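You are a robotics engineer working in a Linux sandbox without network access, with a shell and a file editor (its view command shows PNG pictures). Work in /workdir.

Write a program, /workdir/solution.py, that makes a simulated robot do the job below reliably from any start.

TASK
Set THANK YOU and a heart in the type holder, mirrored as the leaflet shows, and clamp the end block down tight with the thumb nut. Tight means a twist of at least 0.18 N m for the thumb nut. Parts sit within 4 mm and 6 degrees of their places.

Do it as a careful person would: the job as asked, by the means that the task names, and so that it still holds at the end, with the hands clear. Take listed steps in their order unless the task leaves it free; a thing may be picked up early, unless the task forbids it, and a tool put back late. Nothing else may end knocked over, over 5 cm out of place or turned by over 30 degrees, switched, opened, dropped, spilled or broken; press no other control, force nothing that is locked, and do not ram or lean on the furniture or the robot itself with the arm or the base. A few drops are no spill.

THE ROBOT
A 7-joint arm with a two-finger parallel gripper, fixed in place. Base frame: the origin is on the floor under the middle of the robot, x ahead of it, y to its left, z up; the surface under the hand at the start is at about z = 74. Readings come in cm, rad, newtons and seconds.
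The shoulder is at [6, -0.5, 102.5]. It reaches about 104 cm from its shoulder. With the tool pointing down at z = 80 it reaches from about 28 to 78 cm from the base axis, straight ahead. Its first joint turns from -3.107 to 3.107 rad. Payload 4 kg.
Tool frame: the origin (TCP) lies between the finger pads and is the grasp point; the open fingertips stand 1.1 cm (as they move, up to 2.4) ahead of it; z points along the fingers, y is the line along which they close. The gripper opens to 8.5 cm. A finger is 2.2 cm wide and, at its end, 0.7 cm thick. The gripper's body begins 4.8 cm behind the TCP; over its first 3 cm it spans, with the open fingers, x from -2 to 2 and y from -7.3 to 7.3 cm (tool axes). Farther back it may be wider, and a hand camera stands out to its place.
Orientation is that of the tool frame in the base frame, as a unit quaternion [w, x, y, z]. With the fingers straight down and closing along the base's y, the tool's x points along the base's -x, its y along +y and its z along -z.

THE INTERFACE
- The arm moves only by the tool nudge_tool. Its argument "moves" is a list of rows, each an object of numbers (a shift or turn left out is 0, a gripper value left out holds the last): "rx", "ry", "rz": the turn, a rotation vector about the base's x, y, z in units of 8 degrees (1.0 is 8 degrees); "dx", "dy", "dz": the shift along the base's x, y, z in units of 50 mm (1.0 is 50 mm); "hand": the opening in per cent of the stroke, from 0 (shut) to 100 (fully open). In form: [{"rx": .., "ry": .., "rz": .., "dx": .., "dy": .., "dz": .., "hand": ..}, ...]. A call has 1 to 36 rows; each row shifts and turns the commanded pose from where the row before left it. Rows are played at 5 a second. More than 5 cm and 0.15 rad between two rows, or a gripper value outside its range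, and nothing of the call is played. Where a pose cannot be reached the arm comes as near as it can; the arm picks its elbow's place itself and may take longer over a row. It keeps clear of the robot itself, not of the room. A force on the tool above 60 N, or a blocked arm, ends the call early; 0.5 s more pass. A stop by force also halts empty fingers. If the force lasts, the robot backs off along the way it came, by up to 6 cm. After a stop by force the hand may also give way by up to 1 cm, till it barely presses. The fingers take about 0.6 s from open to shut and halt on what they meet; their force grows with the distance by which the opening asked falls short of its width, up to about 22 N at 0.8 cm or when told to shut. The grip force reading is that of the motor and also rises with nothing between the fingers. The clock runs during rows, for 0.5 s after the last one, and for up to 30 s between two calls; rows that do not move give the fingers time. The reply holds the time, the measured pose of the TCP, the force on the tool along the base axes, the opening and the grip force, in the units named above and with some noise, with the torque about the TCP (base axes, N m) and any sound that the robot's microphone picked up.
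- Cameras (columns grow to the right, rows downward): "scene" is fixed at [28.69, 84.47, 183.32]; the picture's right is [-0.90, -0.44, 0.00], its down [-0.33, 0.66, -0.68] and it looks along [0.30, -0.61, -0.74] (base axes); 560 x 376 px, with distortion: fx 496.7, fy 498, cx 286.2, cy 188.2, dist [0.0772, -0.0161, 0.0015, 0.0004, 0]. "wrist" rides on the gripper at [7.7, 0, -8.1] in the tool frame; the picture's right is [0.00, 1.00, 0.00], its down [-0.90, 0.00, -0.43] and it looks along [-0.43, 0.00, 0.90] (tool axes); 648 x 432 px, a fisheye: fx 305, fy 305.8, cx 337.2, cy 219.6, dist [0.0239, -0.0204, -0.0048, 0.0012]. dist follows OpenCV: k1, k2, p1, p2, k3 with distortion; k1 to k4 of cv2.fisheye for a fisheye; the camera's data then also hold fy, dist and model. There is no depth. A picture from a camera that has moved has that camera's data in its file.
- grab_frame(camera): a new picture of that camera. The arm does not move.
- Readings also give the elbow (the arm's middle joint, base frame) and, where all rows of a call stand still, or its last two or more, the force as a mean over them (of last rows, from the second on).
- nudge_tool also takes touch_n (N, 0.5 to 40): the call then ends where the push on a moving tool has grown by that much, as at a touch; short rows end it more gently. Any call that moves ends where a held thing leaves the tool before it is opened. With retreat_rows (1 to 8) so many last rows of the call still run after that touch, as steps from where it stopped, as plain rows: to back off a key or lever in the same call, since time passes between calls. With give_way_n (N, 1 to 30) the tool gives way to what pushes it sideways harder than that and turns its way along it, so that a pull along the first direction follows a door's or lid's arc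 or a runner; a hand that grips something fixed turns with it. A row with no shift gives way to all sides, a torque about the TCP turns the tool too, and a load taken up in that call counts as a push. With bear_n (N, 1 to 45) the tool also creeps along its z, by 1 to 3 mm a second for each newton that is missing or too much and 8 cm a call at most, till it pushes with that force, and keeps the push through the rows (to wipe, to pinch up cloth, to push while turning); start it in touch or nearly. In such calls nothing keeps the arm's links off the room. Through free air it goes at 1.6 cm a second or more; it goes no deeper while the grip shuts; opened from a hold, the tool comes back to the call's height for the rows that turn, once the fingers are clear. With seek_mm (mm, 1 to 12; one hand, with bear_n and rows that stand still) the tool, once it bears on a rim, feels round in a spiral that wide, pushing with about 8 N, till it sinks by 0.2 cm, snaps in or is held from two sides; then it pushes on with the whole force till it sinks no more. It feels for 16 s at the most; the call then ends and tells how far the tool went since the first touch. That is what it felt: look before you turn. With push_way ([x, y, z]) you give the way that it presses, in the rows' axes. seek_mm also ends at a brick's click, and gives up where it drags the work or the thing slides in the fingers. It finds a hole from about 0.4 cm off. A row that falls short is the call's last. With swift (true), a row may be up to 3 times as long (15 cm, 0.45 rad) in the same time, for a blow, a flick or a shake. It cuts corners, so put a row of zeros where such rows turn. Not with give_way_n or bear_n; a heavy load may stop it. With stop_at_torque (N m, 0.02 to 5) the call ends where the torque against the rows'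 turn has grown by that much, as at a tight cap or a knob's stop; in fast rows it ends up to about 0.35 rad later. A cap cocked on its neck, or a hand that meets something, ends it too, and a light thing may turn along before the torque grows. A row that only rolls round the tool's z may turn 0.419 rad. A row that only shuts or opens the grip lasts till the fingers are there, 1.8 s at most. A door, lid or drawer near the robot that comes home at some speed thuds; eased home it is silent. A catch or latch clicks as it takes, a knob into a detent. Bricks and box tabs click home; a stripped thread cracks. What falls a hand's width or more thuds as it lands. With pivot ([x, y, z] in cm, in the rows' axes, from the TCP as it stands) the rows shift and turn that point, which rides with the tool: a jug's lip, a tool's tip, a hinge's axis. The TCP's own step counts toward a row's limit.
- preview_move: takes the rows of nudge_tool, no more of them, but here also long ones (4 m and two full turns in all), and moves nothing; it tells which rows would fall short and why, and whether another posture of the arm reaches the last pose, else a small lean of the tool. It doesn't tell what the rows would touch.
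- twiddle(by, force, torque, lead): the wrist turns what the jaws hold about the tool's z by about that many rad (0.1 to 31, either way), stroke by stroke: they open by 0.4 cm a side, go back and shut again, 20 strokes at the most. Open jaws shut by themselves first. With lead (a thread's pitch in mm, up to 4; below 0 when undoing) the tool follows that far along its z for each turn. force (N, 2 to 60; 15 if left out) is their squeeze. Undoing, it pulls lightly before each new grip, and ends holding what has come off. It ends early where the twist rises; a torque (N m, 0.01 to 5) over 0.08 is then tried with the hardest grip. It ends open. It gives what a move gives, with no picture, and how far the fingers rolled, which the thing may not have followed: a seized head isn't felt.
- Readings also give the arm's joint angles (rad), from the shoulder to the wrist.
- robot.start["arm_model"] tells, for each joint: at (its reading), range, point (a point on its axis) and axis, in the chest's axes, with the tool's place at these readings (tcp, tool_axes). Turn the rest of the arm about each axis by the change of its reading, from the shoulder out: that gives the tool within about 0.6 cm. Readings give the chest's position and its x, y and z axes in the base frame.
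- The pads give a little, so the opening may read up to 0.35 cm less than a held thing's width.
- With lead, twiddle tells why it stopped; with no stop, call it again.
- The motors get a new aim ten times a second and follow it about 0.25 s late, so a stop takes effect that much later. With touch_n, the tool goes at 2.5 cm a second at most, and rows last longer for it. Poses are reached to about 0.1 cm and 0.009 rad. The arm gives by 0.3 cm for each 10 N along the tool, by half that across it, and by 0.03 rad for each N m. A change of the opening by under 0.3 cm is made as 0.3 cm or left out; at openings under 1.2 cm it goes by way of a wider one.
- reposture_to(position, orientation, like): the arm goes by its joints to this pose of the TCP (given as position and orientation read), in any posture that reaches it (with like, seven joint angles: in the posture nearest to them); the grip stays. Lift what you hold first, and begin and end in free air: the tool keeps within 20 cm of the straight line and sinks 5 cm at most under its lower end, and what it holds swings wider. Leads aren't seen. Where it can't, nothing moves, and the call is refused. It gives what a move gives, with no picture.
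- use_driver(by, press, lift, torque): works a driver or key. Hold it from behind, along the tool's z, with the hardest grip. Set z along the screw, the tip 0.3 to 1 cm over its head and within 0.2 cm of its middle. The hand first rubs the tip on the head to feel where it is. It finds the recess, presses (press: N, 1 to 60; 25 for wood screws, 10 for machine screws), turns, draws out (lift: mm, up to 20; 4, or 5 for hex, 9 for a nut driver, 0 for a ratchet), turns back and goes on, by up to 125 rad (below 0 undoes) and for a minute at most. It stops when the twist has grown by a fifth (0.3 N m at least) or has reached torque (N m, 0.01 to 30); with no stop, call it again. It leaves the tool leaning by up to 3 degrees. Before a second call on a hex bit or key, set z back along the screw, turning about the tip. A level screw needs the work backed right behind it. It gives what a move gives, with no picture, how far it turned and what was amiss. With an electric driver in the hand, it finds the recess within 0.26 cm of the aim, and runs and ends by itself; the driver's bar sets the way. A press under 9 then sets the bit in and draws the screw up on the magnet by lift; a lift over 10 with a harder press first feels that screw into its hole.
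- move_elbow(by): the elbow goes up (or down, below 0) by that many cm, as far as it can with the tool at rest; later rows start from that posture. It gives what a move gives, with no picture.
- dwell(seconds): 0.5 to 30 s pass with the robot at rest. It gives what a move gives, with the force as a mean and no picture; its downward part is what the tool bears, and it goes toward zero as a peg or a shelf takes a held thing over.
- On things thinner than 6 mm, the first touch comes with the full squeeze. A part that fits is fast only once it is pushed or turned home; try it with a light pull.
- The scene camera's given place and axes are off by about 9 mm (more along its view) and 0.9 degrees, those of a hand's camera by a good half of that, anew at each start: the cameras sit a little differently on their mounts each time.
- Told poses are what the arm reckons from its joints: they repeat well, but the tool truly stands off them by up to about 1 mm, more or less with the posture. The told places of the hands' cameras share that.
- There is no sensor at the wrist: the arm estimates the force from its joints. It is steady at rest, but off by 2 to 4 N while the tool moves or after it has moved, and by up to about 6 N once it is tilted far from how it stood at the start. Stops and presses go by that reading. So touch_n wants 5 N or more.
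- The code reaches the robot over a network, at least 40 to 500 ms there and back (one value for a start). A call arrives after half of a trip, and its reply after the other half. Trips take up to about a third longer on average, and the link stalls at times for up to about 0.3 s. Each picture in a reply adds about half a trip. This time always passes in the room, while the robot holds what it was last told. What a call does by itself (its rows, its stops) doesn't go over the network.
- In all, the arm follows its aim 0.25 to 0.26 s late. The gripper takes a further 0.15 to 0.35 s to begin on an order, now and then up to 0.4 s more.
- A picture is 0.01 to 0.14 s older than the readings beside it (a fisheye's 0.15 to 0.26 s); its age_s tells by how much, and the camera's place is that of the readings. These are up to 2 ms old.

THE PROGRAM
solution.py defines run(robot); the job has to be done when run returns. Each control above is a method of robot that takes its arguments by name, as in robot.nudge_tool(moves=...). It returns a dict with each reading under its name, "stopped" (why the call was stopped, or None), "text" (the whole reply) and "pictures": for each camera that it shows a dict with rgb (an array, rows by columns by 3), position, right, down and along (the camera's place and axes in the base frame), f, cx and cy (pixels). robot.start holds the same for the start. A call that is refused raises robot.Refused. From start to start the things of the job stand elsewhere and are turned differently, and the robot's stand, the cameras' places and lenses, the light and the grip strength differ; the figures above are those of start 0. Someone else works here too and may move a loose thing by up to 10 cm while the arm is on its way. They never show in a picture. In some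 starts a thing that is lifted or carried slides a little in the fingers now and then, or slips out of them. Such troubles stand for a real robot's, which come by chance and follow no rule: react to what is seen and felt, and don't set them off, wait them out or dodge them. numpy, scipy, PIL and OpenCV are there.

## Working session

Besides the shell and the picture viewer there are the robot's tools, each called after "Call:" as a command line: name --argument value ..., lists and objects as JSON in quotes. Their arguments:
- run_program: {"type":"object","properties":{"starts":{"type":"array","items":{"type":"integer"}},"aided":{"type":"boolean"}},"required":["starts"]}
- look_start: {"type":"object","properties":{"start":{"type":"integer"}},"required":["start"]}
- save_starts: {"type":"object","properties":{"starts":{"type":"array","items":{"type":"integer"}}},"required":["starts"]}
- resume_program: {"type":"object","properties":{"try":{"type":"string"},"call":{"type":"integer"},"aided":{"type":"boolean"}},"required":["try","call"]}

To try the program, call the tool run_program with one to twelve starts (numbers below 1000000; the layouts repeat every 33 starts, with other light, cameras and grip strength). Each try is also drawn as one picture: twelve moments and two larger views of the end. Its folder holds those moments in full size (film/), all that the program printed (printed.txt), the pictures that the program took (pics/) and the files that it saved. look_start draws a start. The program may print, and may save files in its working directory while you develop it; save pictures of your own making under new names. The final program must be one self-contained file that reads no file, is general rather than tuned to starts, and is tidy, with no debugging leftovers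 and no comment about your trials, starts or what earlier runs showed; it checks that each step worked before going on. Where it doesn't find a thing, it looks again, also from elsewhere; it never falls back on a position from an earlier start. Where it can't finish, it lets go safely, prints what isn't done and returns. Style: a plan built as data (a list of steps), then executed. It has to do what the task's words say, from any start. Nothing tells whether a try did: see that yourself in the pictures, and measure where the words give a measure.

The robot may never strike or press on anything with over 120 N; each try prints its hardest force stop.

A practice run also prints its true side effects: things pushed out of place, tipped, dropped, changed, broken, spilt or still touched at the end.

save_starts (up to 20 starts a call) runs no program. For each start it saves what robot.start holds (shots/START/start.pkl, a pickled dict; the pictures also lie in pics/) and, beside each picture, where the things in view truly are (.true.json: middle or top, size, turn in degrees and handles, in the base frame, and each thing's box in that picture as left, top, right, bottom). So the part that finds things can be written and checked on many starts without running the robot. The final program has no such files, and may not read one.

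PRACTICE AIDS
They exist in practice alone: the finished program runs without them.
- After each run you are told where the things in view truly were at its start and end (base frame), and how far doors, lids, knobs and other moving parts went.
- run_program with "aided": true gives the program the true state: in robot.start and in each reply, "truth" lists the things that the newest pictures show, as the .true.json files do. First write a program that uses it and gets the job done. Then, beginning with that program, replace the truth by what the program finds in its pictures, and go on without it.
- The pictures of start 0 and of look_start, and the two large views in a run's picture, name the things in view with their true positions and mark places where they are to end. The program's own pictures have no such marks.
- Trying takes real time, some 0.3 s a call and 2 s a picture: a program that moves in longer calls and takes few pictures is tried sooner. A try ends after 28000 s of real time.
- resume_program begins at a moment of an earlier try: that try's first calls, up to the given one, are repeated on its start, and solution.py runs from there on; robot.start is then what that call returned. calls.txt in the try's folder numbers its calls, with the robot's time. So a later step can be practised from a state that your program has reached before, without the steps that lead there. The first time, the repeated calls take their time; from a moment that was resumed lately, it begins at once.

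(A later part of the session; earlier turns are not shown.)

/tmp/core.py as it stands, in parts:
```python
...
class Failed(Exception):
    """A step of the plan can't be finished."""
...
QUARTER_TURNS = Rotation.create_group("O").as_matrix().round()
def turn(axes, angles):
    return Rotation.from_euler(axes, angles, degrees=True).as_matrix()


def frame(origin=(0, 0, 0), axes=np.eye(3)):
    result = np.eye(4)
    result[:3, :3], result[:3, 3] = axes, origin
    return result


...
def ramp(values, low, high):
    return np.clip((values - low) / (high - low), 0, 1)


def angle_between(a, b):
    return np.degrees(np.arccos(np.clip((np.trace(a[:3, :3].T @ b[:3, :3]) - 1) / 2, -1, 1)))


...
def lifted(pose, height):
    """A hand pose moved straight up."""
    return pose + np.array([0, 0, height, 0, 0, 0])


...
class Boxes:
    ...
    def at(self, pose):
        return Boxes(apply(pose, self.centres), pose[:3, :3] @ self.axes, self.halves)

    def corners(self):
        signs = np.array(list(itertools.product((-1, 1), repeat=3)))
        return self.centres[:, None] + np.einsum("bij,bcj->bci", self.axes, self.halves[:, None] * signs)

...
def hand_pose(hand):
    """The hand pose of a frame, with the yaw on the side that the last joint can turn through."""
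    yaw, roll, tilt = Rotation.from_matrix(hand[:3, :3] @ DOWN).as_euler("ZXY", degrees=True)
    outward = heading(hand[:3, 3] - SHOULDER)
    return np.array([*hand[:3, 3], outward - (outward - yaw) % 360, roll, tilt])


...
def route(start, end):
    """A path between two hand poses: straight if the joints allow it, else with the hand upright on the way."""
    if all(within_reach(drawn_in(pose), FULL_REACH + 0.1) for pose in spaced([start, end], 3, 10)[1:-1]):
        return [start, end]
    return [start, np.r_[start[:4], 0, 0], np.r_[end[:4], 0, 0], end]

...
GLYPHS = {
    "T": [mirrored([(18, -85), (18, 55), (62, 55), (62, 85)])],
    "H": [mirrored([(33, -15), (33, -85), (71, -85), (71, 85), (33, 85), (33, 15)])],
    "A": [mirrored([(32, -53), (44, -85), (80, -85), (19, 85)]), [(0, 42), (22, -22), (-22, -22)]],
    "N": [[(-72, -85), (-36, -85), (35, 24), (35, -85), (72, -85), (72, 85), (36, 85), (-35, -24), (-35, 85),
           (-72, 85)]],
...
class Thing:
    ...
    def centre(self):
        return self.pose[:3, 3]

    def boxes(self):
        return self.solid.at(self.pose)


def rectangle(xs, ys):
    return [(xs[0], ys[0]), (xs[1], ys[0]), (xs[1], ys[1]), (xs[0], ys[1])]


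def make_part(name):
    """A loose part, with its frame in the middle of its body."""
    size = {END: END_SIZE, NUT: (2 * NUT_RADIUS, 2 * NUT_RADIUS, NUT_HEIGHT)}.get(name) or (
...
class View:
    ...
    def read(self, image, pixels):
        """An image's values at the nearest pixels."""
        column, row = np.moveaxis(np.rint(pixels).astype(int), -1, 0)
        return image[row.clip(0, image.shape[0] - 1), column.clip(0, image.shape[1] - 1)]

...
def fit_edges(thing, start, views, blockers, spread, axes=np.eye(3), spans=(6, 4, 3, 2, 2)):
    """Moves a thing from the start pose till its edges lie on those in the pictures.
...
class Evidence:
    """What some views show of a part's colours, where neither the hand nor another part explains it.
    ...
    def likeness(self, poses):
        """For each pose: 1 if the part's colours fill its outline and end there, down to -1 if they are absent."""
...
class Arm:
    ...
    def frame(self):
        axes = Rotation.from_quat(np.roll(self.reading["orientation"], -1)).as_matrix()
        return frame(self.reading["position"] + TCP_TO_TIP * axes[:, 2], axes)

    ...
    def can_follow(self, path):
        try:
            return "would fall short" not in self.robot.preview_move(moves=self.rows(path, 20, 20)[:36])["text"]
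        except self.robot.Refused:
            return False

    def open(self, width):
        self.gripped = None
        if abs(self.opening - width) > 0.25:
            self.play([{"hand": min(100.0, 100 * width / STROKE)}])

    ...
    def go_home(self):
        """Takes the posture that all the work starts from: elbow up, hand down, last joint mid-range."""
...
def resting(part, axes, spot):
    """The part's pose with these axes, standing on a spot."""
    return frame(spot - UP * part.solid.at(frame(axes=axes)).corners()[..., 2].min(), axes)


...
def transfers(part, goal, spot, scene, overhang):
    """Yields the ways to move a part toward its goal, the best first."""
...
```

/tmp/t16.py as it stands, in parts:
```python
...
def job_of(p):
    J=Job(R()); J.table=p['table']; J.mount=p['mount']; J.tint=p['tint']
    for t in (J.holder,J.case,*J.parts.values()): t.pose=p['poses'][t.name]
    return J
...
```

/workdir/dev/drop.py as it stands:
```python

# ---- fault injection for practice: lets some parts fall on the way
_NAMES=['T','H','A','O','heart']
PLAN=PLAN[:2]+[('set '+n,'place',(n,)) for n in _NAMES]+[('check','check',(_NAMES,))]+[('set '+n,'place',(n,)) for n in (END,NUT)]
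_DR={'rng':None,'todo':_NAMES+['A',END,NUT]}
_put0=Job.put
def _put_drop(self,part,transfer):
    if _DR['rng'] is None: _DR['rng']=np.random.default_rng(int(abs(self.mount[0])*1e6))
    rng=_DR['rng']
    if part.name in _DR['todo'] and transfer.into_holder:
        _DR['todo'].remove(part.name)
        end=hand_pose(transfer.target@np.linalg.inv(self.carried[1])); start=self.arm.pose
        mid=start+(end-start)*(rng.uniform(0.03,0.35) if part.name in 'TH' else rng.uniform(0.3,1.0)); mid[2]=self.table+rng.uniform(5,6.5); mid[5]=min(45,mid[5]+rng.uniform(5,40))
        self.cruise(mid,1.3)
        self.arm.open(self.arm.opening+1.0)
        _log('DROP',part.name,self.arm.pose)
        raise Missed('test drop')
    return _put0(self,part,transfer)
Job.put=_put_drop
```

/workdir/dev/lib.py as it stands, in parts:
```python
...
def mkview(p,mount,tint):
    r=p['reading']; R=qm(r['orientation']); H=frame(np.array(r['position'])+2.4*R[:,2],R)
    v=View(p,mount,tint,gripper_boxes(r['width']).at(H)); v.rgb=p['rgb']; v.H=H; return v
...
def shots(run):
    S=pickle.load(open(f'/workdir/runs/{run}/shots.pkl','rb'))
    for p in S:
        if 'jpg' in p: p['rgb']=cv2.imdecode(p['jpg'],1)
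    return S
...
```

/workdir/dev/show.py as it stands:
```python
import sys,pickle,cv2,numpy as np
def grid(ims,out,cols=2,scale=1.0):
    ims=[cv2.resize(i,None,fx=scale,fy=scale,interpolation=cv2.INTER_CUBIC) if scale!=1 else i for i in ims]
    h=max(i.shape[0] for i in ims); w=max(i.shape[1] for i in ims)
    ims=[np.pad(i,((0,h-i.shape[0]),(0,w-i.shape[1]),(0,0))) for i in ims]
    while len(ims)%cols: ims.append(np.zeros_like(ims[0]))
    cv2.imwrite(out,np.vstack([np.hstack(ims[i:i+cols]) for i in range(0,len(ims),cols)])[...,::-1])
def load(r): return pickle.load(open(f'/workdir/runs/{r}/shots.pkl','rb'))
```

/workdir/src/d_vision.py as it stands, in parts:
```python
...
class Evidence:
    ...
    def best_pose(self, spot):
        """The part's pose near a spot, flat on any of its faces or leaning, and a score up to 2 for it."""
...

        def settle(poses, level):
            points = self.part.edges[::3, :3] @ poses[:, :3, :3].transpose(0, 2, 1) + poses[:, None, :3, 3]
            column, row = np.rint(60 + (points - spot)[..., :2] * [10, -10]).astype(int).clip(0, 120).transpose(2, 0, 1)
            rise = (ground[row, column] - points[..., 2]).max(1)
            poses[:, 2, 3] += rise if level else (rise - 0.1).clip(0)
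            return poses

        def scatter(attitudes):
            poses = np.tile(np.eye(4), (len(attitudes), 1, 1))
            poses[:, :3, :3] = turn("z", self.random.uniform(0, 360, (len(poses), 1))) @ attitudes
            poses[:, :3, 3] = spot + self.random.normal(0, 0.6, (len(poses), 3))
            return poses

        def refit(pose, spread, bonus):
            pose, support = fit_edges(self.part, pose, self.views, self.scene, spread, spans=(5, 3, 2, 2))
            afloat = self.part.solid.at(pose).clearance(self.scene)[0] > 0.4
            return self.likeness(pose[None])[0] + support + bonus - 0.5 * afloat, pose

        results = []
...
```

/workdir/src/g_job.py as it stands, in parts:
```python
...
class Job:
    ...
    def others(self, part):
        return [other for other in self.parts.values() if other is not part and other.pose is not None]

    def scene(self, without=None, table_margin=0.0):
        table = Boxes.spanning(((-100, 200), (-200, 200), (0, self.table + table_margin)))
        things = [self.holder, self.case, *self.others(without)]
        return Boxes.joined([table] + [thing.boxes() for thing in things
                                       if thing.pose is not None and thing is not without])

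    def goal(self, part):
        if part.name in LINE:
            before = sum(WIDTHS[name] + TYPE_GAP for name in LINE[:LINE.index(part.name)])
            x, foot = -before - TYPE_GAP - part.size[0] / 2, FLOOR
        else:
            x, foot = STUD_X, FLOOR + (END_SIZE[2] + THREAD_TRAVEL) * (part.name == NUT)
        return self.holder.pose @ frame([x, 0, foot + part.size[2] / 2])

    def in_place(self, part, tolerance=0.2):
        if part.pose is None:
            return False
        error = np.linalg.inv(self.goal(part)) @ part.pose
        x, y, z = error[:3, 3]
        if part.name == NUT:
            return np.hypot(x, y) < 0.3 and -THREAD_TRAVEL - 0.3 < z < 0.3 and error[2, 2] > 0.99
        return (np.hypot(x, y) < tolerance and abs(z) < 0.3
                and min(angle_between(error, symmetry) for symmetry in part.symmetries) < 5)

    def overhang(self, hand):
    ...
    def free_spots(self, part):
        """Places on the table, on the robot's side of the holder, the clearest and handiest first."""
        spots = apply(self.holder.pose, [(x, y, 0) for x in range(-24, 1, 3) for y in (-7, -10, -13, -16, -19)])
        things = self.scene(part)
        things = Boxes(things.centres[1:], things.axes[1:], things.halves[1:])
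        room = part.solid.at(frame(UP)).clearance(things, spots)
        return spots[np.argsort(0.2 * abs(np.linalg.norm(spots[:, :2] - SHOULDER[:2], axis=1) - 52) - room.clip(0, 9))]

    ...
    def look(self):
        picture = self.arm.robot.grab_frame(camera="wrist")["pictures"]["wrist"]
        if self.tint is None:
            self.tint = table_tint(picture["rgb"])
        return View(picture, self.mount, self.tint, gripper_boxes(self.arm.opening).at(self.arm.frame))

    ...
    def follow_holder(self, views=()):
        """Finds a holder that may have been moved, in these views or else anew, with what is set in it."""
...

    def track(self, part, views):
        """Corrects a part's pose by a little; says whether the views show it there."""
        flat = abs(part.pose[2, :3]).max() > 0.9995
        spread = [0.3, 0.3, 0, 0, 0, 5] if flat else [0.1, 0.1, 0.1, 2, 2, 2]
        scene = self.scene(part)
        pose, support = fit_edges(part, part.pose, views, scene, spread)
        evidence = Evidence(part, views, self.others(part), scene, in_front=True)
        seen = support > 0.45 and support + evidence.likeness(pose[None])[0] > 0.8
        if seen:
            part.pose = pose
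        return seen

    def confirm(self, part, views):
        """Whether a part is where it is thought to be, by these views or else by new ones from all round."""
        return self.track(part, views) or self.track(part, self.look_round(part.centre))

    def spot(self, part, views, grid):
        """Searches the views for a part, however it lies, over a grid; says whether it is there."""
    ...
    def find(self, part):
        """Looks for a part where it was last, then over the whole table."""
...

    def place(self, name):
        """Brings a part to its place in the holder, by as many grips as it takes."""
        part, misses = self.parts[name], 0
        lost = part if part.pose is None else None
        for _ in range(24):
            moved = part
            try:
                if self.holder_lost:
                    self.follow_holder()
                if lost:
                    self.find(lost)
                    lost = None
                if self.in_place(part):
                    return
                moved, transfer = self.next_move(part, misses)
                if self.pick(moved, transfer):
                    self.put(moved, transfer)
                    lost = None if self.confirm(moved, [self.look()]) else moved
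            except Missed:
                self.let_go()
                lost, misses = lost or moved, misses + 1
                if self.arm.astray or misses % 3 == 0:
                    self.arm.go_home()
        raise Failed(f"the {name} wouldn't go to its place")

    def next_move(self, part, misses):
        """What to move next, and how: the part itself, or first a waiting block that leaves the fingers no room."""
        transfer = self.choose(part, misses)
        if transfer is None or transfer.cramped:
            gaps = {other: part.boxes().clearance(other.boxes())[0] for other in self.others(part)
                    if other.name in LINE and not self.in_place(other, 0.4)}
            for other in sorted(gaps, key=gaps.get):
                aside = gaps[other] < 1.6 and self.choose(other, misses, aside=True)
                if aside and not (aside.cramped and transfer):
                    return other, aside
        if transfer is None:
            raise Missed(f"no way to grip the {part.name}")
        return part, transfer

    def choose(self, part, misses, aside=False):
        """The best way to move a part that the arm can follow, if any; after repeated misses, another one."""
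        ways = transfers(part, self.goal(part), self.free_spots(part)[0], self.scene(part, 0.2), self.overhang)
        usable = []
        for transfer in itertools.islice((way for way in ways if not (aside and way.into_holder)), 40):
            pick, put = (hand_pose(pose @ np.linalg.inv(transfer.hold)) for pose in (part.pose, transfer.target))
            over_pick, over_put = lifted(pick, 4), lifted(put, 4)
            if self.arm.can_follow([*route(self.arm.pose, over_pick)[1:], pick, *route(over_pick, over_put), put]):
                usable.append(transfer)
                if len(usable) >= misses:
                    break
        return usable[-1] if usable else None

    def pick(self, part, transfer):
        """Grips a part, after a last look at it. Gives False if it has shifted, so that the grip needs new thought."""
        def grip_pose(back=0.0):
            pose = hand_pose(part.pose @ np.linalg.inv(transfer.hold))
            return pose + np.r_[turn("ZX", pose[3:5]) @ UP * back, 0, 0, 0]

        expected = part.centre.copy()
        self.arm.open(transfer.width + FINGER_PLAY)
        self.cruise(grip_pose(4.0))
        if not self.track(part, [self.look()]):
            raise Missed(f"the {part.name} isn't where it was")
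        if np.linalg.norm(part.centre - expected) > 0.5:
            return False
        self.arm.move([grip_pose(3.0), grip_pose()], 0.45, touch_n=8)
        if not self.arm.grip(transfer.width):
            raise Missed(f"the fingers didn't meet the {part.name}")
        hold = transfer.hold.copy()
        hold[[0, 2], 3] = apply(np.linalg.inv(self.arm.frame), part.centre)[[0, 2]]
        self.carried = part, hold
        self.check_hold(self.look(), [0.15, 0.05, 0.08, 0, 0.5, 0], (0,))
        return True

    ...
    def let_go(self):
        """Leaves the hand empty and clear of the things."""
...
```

View /tmp/v.png

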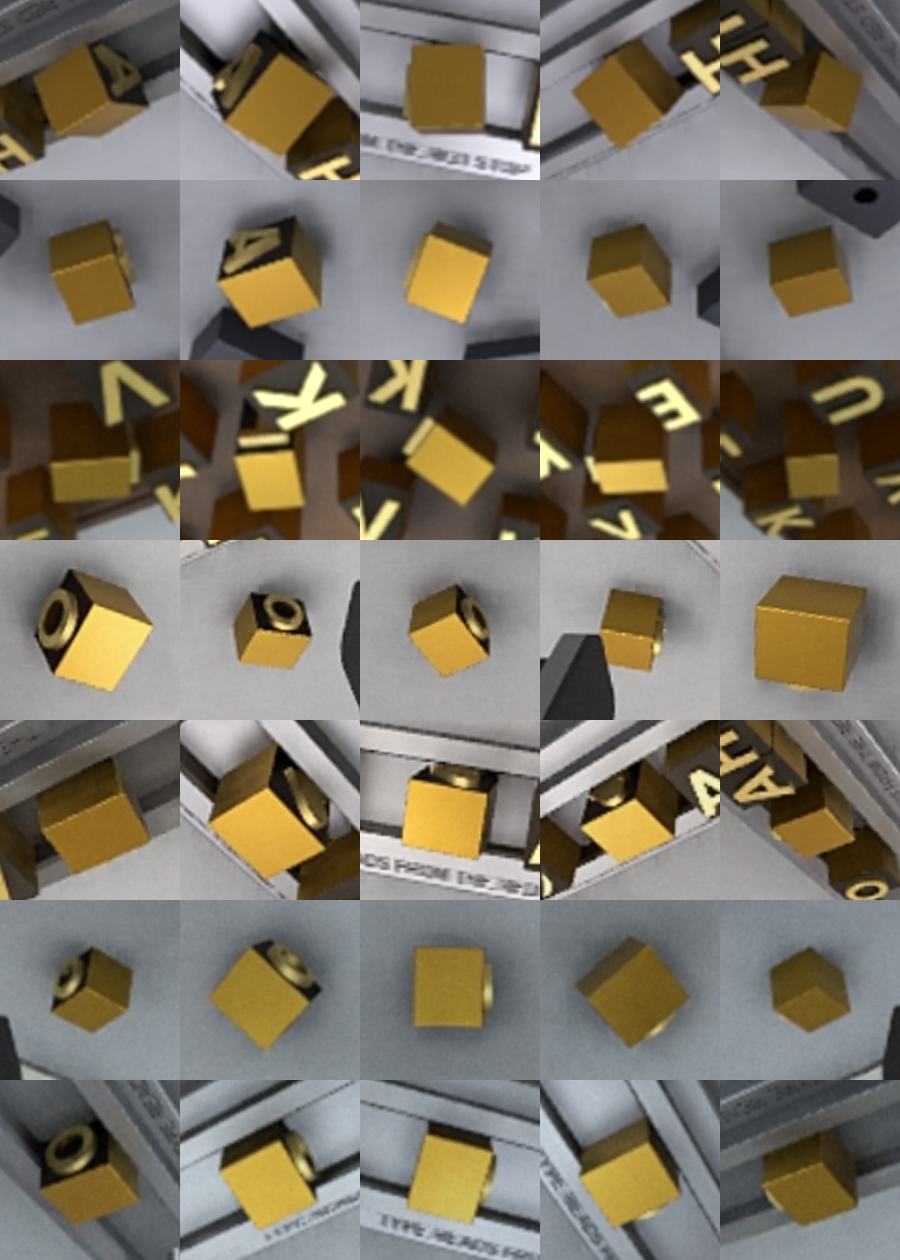

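```bash
cd /workdir && cat dev/lib.py; ls runs | tail -30; cat /tmp/t38.py
```

```text
import sys,glob,json,pickle; sys.path.insert(0,'/workdir/dev')
from show import grid,load
exec(''.join(open(f).read() for f in sorted(glob.glob('/workdir/src/[a-y]_*.py'))))
def qm(q): return Rotation.from_quat([q[1],q[2],q[3],q[0]]).as_matrix()
def mkview(p,mount,tint):
    r=p['reading']; R=qm(r['orientation']); H=frame(np.array(r['position'])+2.4*R[:,2],R)
    v=View(p,mount,tint,gripper_boxes(r['width']).at(H)); v.rgb=p['rgb']; v.H=H; return v
def short(n):
    if n.startswith('letter'): return n.split()[1].upper()
    return {'heart type block':'heart','blank space block':'space'}.get(n,n)
def truth(st):
    T={}
    for f in ('wrist','scene'): T.update({short(t['name']):t for t in json.load(open(f'/workdir/shots/{st}/pics/000_{f}.true.json'))['things']})
    h=pickle.load(open('/workdir/dev/holders.pkl','rb')); T.setdefault('type holder',{'centre':h.get(st%33)})
    return T
NONE=Boxes.spanning(((0,1),(0,1),(0,1)))
def draw(v,items,scale=2,crop=None,blockers=NONE):
    im=cv2.resize(v.rgb,None,fx=scale,fy=scale,interpolation=cv2.INTER_CUBIC)
    for th,pose,col in items:
        e,n,o,s=find_edges(th,pose,v,blockers,2)
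        for uv in v.project(apply(pose,e[:,:3])): cv2.circle(im,tuple(np.rint(((uv+0.5)*scale-0.5)*8).astype(int)),6,col,-1,cv2.LINE_AA,3)
    if crop is not None:
        c=np.rint(v.project(crop[0])*scale).astype(int); h=crop[1]*scale; im=np.pad(im,((h,h),(h,h),(0,0)))[max(c[1],0):max(c[1],0)+2*h,max(c[0],0):max(c[0],0)+2*h]
    return im

def shots(run):
    S=pickle.load(open(f'/workdir/runs/{run}/shots.pkl','rb'))
    for p in S:
        if 'jpg' in p: p['rgb']=cv2.imdecode(p['jpg'],1)
    return S
def save(path,ims,cols):
    h=max(i.shape[0] for i in ims); w=max(i.shape[1] for i in ims); ims=[np.pad(i,((0,h-i.shape[0]),(0,w-i.shape[1]),(0,0))) for i in ims]
    ims+= [np.zeros_like(ims[0])]*(-len(ims)%cols)
    cv2.imwrite(path,np.vstack([np.hstack(ims[i:i+cols]) for i in range(0,len(ims),cols)])[...,::-1])
np.set_printoptions(suppress=True,precision=2,linewidth=200)
015_start68
015_start70
016_start100
016_start101
016_start102
016_start103
016_start104
016_start105
016_start106
016_start107
016_start108
016_start109
016_start110
016_start111
017_start71
017_start72
017_start76
017_start78
017_start81
017_start84
017_start89
017_start95
018_start71
018_start72
018_start73
018_start74
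018_start81
018_start83
018_start86
018_start92
import glob,re,sys,numpy as np
for f in sorted(glob.glob(f'runs/{sys.argv[1]}*/log.txt')):
    out=[];on=False
    for l in open(f):
        if 'DROP' in l: on=True; out.append('|')
        if 'PLACE' in l: on=False
        m=re.search(r'spot (.+?) (True|False) \[(.*?)\] y(\S+) up\[(.*?)\] TRUE \[(.*?)\] y(\S+) t(\S+)',l)
        if m and on:
            up=np.array(m[5].split(),float); t=round(np.degrees(np.arccos(np.clip(up[2],-1,1)))); d=np.linalg.norm((np.array(m[3].split(),float)-np.array(m[6].split(','),float))[:2])
            s=f"{m[1][:3]}{'' if m[2]=='True' else '(no)'}:{t}"+(f"/{m[8]}" if abs(t-float(m[8]))>6 else '')+(f"(d{d:.1f})" if d>0.4 else '')
            if out[-1]!=s: out.append(s)
        if on and 'choose' in l: out.append('>' if 'True' in l else 'r')
        if on and 'RAISE' in l: out.append('!'+re.sub(r'the \S+ ','',l.split('Missed')[-1].strip())[:11].replace(' ','_'))
    print(f[14:16],*out)
```

```bash
cd /workdir && cat > /tmp/t40.py <<'EOF'
exec(open('/tmp/t16.py').read().split("if __name__")[0])
D=pickle.load(open('/tmp/tumbles.pkl','rb')); out=[]
for k,d in enumerate(D):
    t=d['truth']
    if min(abs(t['tilt']-a) for a in (0,90,180))>6: continue
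    P=[dict(p,rgb=cv2.imdecode(p['jpg'],1)) for p in d['shots']]
    J=job_of(P[0]); V=[mkview(q,J.mount,J.tint) for q in P]; part=J.parts[d['name']]
    sc=J.scene(part); ev=Evidence(part,V,J.others(part),sc); best=d['est']
    if abs(best[2,:3]).max()<0.99: continue
    res=[]
    for q in QUARTER_TURNS:
        pose=best@frame(axes=q); foot=np.r_[best[:2,3],part.solid.at(best).corners()[...,2].min()]
        pose=resting(part,pose[:3,:3],foot); pose,sup=fit_edges(part,pose,V,sc,[0.3,0.3,0,0,0,10],spans=(5,3,2,2)); lk=ev.likeness(pose[None])[0]
        res.append((sup+lk,sup,lk,round(pose[2,2]),pose))
    res.sort(key=lambda r:-r[0])
    b={c:next(r for r in res if r[3]==c) for c in (1,0,-1)}
    out.append((k,res))
    print(k,d['run'],d['name'],'t',t['tilt'],'est',round(best[2,2]),' '.join('%s %.2f+%.2f'%(n,b[c][1],b[c][2]) for n,c in (('up',1),('side',0),('down',-1))),' side-down %.2f'%(b[0][0]-b[-1][0]),flush=True)
pickle.dump(out,open('/tmp/t40.pkl','wb'))
EOF
time python /tmp/t40.py
```

```text
0 71 T t 180 est -1 up 0.28+0.22 side 0.50+0.62 down 0.82+0.88  side-down -0.58
1 71 H t 0 est 1 up 0.81+0.74 side 0.35+0.04 down 0.34+0.32  side-down -0.26
2 71 H t 90 est 0 up 0.28+0.24 side 0.66+0.64 down 0.61+0.38  side-down 0.31
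4 71 A t 90 est -1 up 0.23+0.02 side 0.52+0.65 down 0.82+0.79  side-down -0.44
5 71 A t 90 est 0 up 0.35+0.23 side 0.70+0.78 down 0.35+0.57  side-down 0.55
7 71 heart t 90 est 0 up 0.33+0.22 side 0.78+0.87 down 0.51+0.81  side-down 0.32
8 72 T t 90 est -1 up 0.25+0.11 side 0.62+0.73 down 0.61+0.80  side-down -0.05
9 72 T t 90 est 0 up 0.21+0.34 side 0.56+0.78 down 0.25+0.48  side-down 0.61
10 72 H t 90 est 0 up 0.28+0.32 side 0.69+0.77 down 0.36+0.71  side-down 0.38
11 72 A t 0 est 1 up 0.64+0.57 side 0.50+0.05 down 0.24+-0.02  side-down 0.33
13 73 T t 0 est 1 up 0.79+0.66 side 0.48+0.01 down 0.49+0.15  side-down -0.14
14 73 H t 180 est -1 up 0.25+0.21 side 0.45+0.65 down 0.85+0.88  side-down -0.63
15 73 A t 90 est 0 up 0.44+0.28 side 0.80+0.69 down 0.46+0.60  side-down 0.42
16 73 A t 180 est -1 up 0.30+0.09 side 0.45+0.69 down 0.77+0.79  side-down -0.43
17 73 O t 90 est 0 up 0.45+0.12 side 0.86+0.74 down 0.48+0.69  side-down 0.43
18 73 heart t 0 est 1 up 0.83+0.85 side 0.65+0.03 down 0.40+0.09  side-down 0.19
19 74 T t 0 est 1 up 0.78+0.58 side 0.51+-0.06 down 0.48+-0.09  side-down 0.06
20 74 H t 0 est 1 up 0.80+0.67 side 0.53+0.13 down 0.45+0.22  side-down -0.01
21 74 A t 90 est 0 up 0.27+0.00 side 0.69+0.64 down 0.57+0.63  side-down 0.13
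22 74 A t 0 est 1 up 0.77+0.63 side 0.62+-0.14 down 0.42+-0.08  side-down 0.15
25 74 heart t 90 est 0 up 0.26+0.16 side 0.66+0.82 down 0.54+0.78  side-down 0.16
26 81 T t 90 est 0 up 0.28+0.31 side 0.84+0.72 down 0.42+0.57  side-down 0.57
27 81 H t 180 est -1 up 0.23+0.15 side 0.40+0.59 down 0.82+0.80  side-down -0.63
28 81 H t 90 est 0 up 0.28+0.35 side 0.68+0.81 down 0.37+0.71  side-down 0.41
29 81 A t 0 est 1 up 0.80+0.66 side 0.57+-0.09 down 0.36+-0.22  side-down 0.34
30 81 A t 0 est 1 up 0.89+0.62 side 0.83+-0.22 down 0.51+-0.23  side-down 0.33
31 81 O t 90 est -1 up 0.24+0.11 side 0.58+0.60 down 0.93+0.73  side-down -0.47
32 81 O t 0 est 1 up 0.89+0.83 side 0.64+0.05 down 0.35+0.25  side-down 0.08
33 81 heart t 90 est -1 up 0.29+0.06 side 0.61+0.61 down 0.68+0.67  side-down -0.12
34 81 heart t 90 est 0 up 0.39+0.26 side 0.70+0.89 down 0.36+0.76  side-down 0.47
35 81 O t 0 est 1 up 0.88+0.52 side 0.68+-0.12 down 0.49+0.11  side-down -0.04
36 83 T t 90 est 0 up 0.33+0.25 side 0.70+0.76 down 0.43+0.52  side-down 0.52
38 83 A t 0 est 1 up 0.74+0.66 side 0.70+-0.29 down 0.45+-0.29  side-down 0.25
39 83 A t 0 est 1 up 0.67+0.33 side 0.57+-0.19 down 0.42+-0.23  side-down 0.19
40 83 O t 90 est -1 up 0.20+0.04 side 0.61+0.73 down 0.75+0.79  side-down -0.20
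41 83 O t 90 est -1 up 0.24+-0.04 side 0.49+0.61 down 0.77+0.69  side-down -0.36
42 83 heart t 90 est 0 up 0.46+0.16 side 0.68+0.80 down 0.51+0.73  side-down 0.24
43 83 O t 90 est -1 up 0.25+0.14 side 0.48+0.78 down 0.80+0.85  side-down -0.40
44 86 T t 0 est 1 up 0.82+0.60 side 0.41+-0.17 down 0.42+-0.04  side-down -0.13
45 86 H t 0 est 1 up 0.82+0.75 side 0.56+-0.18 down 0.50+0.09  side-down -0.21
46 86 A t 90 est 0 up 0.39+0.22 side 0.75+0.79 down 0.46+0.65  side-down 0.43
48 86 O t 0 est 1 up 0.76+0.75 side 0.69+-0.15 down 0.48+-0.04  side-down 0.10
49 86 heart t 90 est 0 up 0.34+0.19 side 0.70+0.81 down 0.53+0.81  side-down 0.17
50 86 heart t 0 est 1 up 0.78+0.68 side 0.51+-0.15 down 0.37+-0.02  side-down 0.01
51 86 O t 0 est 1 up 0.81+0.51 side 0.76+-0.38 down 0.49+-0.31  side-down 0.21
52 92 T t 90 est 0 up 0.27+0.26 side 0.63+0.77 down 0.25+0.54  side-down 0.61
53 92 T t 0 est 1 up 0.73+0.28 side 0.37+-0.37 down 0.37+-0.23  side-down -0.14
54 92 H t 0 est 1 up 0.72+0.66 side 0.43+0.31 down 0.47+0.26  side-down 0.01
55 92 N t 0 est 1 up 0.72+0.68 side 0.45+0.13 down 0.43+0.43  side-down -0.28
56 92 A t 90 est 0 up 0.43+0.28 side 0.70+0.73 down 0.43+0.65  side-down 0.35
57 92 A t 90 est 0 up 0.28+0.05 side 0.70+0.76 down 0.48+0.50  side-down 0.48
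58 92 O t 90 est 0 up 0.26+0.13 side 0.69+0.60 down 0.60+0.71  side-down -0.03
59 92 O t 90 est 0 up 0.40+0.32 side 0.68+0.83 down 0.36+0.68  side-down 0.47
60 92 heart t 0 est 1 up 0.71+0.74 side 0.44+-0.04 down 0.32+0.19  side-down -0.11
real	1m7.474s
user	1m4.598s
sys	0m0.415s
```

```bash
cd /workdir && python - <<'EOF'
import re
p='src/d_vision.py'; s=open(p).read()
old=s[s.index("        def settle(poses, level):"):s.index("        def scatter(attitudes):")]
new='''        def sunk(poses):
            points = self.part.edges[::3, :3] @ poses[:, :3, :3].transpose(0, 2, 1) + poses[:, None, :3, 3]
            column, row = np.rint(60 + (points - spot)[..., :2] * [10, -10]).astype(int).clip(0, 120).transpose(2, 0, 1)
            return (ground[row, column] - points[..., 2]).max(1)

        def settle(poses, level):
            poses[:, 2, 3] += sunk(poses) if level else (sunk(poses) - 0.1).clip(0)
            return poses

'''
s=s.replace(old,new)
s=s.replace('''            return self.likeness(pose[None])[0] + support + bonus - 0.5 * afloat, pose
''','''            doubt = 0.5 * afloat + 0.35 * ramp(sunk(pose[None])[0], 0.08, 0.22)
            return self.likeness(pose[None])[0] + support + bonus - doubt, pose
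''')
open(p,'w').write(s)
EOF
cat > /tmp/t41.py <<'EOF'
exec(open('/tmp/t16.py').read().split("if __name__")[0])
D=pickle.load(open('/tmp/tumbles.pkl','rb')); half=int(sys.argv[1])
for k,d in enumerate(D):
    if k%2!=half: continue
    t=d['truth']
    P=[dict(p,rgb=cv2.imdecode(p['jpg'],1)) for p in d['shots']]
    J=job_of(P[0]); V=[mkview(q,J.mount,J.tint) for q in P]; part=J.parts[d['name']]
    sc=J.scene(part); ev=Evidence(part,V,J.others(part),sc)
    s,b=ev.best_pose(np.array([*t['centre'][:2],J.table+1.0])+[0.2,-0.1,0])
    tl=lambda q: round(np.degrees(np.arccos(np.clip(q[2,2],-1,1))))
    bad=abs(tl(b)-t['tilt'])>12
    print(k,d['name'],t['tilt'],tl(d['est']),tl(b),'%.2f'%s,'BAD' if bad else '',end=' | ',flush=True)
EOF
(time python /tmp/t41.py 0 > /tmp/o0.txt) 2>&1 | grep real & python /tmp/t41.py 1 > /tmp/o1.txt; wait; cat /tmp/o0.txt; echo; cat /tmp/o1.txt
```

```text
real	1m24.333s
0 T 180 180 180 1.78  | 2 H 90 90 90 1.36  | 4 A 90 180 90 1.61  | 6 O 122 120 120 1.68  | 8 T 90 180 180 1.47 BAD | 10 H 90 90 90 1.46  | 12 A 90 88 88 1.28  | 14 H 180 180 180 1.81  | 16 A 180 180 180 1.64  | 18 heart 0 0 0 1.69  | 20 H 0 0 0 1.46  | 22 A 0 0 0 1.42  | 24 heart 62 64 64 1.46  | 26 T 90 90 90 1.64  | 28 H 90 90 90 1.57  | 30 A 0 0 0 1.59  | 32 O 0 0 0 1.80  | 34 heart 90 90 90 1.67  | 36 T 90 90 90 1.54  | 38 A 0 0 0 1.48  | 40 O 90 180 90 1.46  | 42 heart 90 90 90 1.56  | 44 T 0 0 0 1.50  | 46 A 90 90 90 1.50  | 48 O 0 0 0 1.59  | 50 heart 0 0 0 1.54  | 52 T 90 90 90 1.48  | 54 H 0 0 0 1.46  | 56 A 90 90 90 1.51  | 58 O 90 90 180 1.39 BAD | 60 heart 0 0 0 1.53  | 
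1 H 0 0 0 1.64  | 3 A 90 154 90 1.38  | 5 A 90 90 90 1.55  | 7 heart 90 90 90 1.73  | 9 T 90 90 90 1.42  | 11 A 0 0 0 1.29  | 13 T 0 0 0 1.53  | 15 A 90 90 90 1.57  | 17 O 90 90 90 1.69  | 19 T 0 0 0 1.42  | 21 A 90 90 90 1.40  | 23 O 29 29 29 1.55  | 25 heart 90 90 90 1.55  | 27 H 180 180 180 1.71  | 29 A 0 0 0 1.47  | 31 O 90 180 90 1.62  | 33 heart 90 173 90 1.31  | 35 O 0 0 0 1.48  | 37 H 13 14 14 1.50  | 39 A 0 0 0 1.09  | 41 O 90 180 90 1.45  | 43 O 90 180 90 1.61  | 45 H 0 0 0 1.29  | 47 A 29 29 29 1.43  | 49 heart 90 90 90 1.60  | 51 O 0 0 0 1.41  | 53 T 0 0 0 1.04  | 55 N 0 0 0 1.47  | 57 A 90 90 90 1.54  | 59 O 90 90 90 1.59  | 
```

```bash
cd /workdir && python - <<'EOF'
p='src/d_vision.py'; s=open(p).read()
s=s.replace('''            doubt = 0.5 * afloat + 0.35 * ramp(sunk(pose[None])[0], 0.08, 0.22)
''','''            glyph_hidden = self.part.name in GLYPHS and pose[2, 2] < -0.9
            doubt = 0.5 * afloat + 0.35 * ramp(sunk(pose[None])[0], 0.08, 0.22) + 0.15 * glyph_hidden
''')
open(p,'w').write(s)
EOF
cat > /tmp/t42.py <<'EOF'
exec(open('/tmp/t16.py').read().split("if __name__")[0])
M={'pick':[],'place':[],'check':[]}
def sc2(J,part,V):
    sc=J.scene(part); ev=Evidence(part,V,J.others(part),sc,in_front=True); r=[]
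    for spin in (0,180):
        q,s=fit_edges(part,part.pose@frame(axes=turn('z',spin)),V,sc,[0.3,0.3,0,0,0,5]); r.append(s+ev.likeness(q[None])[0])
    return r
for run in sys.argv[1:]:
    try: S=shots(run)
    except Exception: continue
    i=0
    while i<len(S):
        p=S[i]; tag=p['tag'].split(' ',1)
        if tag[0]=='check' and i+2<len(S) and all(q['tag'].startswith('check') for q in S[i:i+3]):
            J=job_of(p); V=[mkview(q,J.mount,J.tint) for q in S[i:i+3]]; i+=3
            for n in 'T A K Y U heart'.split():
                a,b=sc2(J,J.parts[n],V); M['check'].append((a-b,n,run[-3:],a))
            continue
        i+=1
        if tag[0] not in('pick','place') or p['carried']: continue
        J=job_of(p); part=J.parts[tag[1]]
        if part.pose is None or len(part.symmetries)>1: continue
        a,b=sc2(J,part,[mkview(p,J.mount,J.tint)])
        if a>0.8: M[tag[0]].append((a-b,part.name,run[-3:],a))
for k,v in M.items():
    v.sort(); print(k,len(v),'median %.2f'%np.median([x[0] for x in v]),' '.join('%s@%s:%.2f(%.2f)'%(n,r,d,a) for d,n,r,a in v[:10]))
EOF
python /tmp/t42.py 016_start10{0,1,2,3,4,5} > /tmp/o0.txt & python /tmp/t42.py 016_start10{6,7,8,9} 016_start110 > /tmp/o1.txt; wait; cat /tmp/o0.txt /tmp/o1.txt
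```

```text
pick 37 median 0.69 T@102:0.29(1.91) T@101:0.30(1.73) T@100:0.31(1.88) T@105:0.32(1.83) T@104:0.33(1.82) T@105:0.33(1.81) T@103:0.33(1.92) U@101:0.37(1.65) U@104:0.39(1.71) U@105:0.44(1.68)
place 36 median 0.67 T@100:0.30(1.88) T@102:0.31(1.88) T@101:0.31(1.77) T@104:0.31(1.83) T@103:0.35(1.88) U@101:0.35(1.72) T@105:0.36(1.83) U@105:0.40(1.75) U@104:0.46(1.83) U@103:0.48(1.85)
check 72 median 0.67 T@104:0.29(1.16) T@104:0.29(1.08) T@101:0.30(1.06) T@102:0.31(1.29) T@105:0.32(1.16) T@101:0.32(1.05) T@100:0.34(1.10) T@103:0.34(1.11) T@102:0.34(1.26) T@103:0.36(1.07)
pick 32 median 0.73 T@108:0.29(1.91) T@107:0.30(1.84) T@109:0.31(1.93) T@110:0.33(1.84) T@106:0.34(1.87) U@107:0.42(1.72) U@106:0.45(1.78) U@108:0.45(1.86) U@110:0.48(1.74) U@109:0.49(1.88)
place 30 median 0.69 T@106:0.29(1.80) T@109:0.31(1.90) T@110:0.32(1.82) T@108:0.33(1.89) T@107:0.35(1.87) U@106:0.43(1.72) U@110:0.44(1.84) U@107:0.45(1.78) U@109:0.49(1.88) U@108:0.49(1.84)
check 60 median 0.71 T@107:0.17(1.04) T@107:0.23(1.05) T@110:0.27(1.09) T@110:0.32(1.17) T@106:0.34(1.21) T@109:0.37(1.12) T@108:0.38(1.29) T@106:0.39(1.28) T@109:0.40(1.15) U@110:0.44(1.24)
```

```bash
cd /workdir && python - <<'EOF'
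p='src/c_shapes.py'; s=open(p).read()
s=s.replace('''    def boxes(self):
        return self.solid.at(self.pose)
''','''    def boxes(self):
        return self.solid.at(self.pose)

    def angle_from(self, pose):
        """How far it is turned from a pose, as far as its shape lets one tell."""
        return min(angle_between(pose[:3, :3] @ symmetry, self.pose) for symmetry in self.symmetries)

    def has_left(self, pose):
        return np.linalg.norm(self.centre - pose[:3, 3]) > 0.5 or self.angle_from(pose) > 20
''')
open(p,'w').write(s)
p='src/g_job.py'; s=open(p).read()
def rep(a,b):
    global s
    assert s.count(a)==1,a
    s=s.replace(a,b)
rep('''        return (np.hypot(x, y) < tolerance and abs(z) < 0.3
                and min(angle_between(error, symmetry) for symmetry in part.symmetries) < 5)
''','''        return np.hypot(x, y) < tolerance and abs(z) < 0.3 and part.angle_from(self.goal(part)) < 5
''')
rep(s[s.index("    def track(self, part, views):"):s.index("    def confirm(")],'''    def track(self, part, views):
        """Corrects a part's pose by a little, or by a half turn of its glyph; says whether the views show it there."""
        flat = abs(part.pose[2, :3]).max() > 0.9995
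        spread = [0.3, 0.3, 0, 0, 0, 5] if flat else [0.1, 0.1, 0.1, 2, 2, 2]
        scene = self.scene(part)
        evidence = Evidence(part, views, self.others(part), scene, in_front=True)
        fits = []
        for spin, doubt in ((0, 0), (180, 0.08)) if len(part.symmetries) == 1 else ((0, 0),):
            pose, support = fit_edges(part, part.pose @ frame(axes=turn("z", spin)), views, scene, spread)
            fits.append((support + evidence.likeness(pose[None])[0] - doubt, support, pose))
        score, support, pose = max(fits, key=lambda fit: fit[0])
        seen = support > 0.45 and score > 0.8
        if seen:
            part.pose = pose
        return seen

''')
rep(s[s.index("    def place(self, name):"):s.index("    def next_move(")],'''    def place(self, name):
        """Brings a part to its place in the holder, by as many grips as it takes."""
        part = moved = self.parts[name]
        before, lost, misses = None, part.pose is None, 0
        for _ in range(24):
            try:
                if self.holder_lost:
                    self.follow_holder()
                if lost:
                    self.find(moved)
                if self.in_place(part):
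                    return
                if before is not None and moved.has_left(before):
                    misses = 0
                moved, before, lost = part, None, False
                moved, transfer = self.next_move(part, misses)
                before = moved.pose
                if self.pick(moved, transfer):
                    self.put(moved, transfer)
                    lost = not self.confirm(moved, [self.look()])
            except Missed:
                self.let_go()
                lost, misses = True, misses + 1
                if self.arm.astray or misses % 3 == 0:
                    self.arm.go_home()
        raise Failed(f"the {name} wouldn't go to its place")

''')
rep(s[s.index("    def choose(self"):s.index("    def pick(self")],'''    def choose(self, part, misses, aside=False):
        """The best way to move a part that the arm can follow, if any; after repeated misses, other grips in turn."""
        def fresh(way):
            return not (aside and way.into_holder) and all(angle_between(way.hold, other.hold) > 20 for other in usable)

        ways = transfers(part, self.goal(part), self.free_spots(part)[0], self.scene(part, 0.2), self.overhang)
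        usable = []
        for transfer in itertools.islice(filter(fresh, ways), 40):
            pick, put = (hand_pose(pose @ np.linalg.inv(transfer.hold)) for pose in (part.pose, transfer.target))
            over_pick, over_put = lifted(pick, 4), lifted(put, 4)
            if self.arm.can_follow([*route(self.arm.pose, over_pick)[1:], pick, *route(over_pick, over_put), put]):
                usable.append(transfer)
                if len(usable) >= misses:
                    break
        return usable[max(misses - 1, 0) % len(usable)] if usable else None

''')
rep('''        expected = part.centre.copy()
''','''        expected = part.pose
''')
rep('''        if np.linalg.norm(part.centre - expected) > 0.5:
''','''        if part.has_left(expected):
''')
open(p,'w').write(s)
EOF
sed -i 's/_ps(_ST\[.fit.\]),_tr(p.name)/_ps(p.pose),_tr(p.name)/' dev/tail.py
./build.sh dev/drop.py && awk 'length>120' /tmp/core.py; grep -n "\.pose\[.*\] *[-+]\?= " /tmp/core.py
```

```text
1598 solution.py
```

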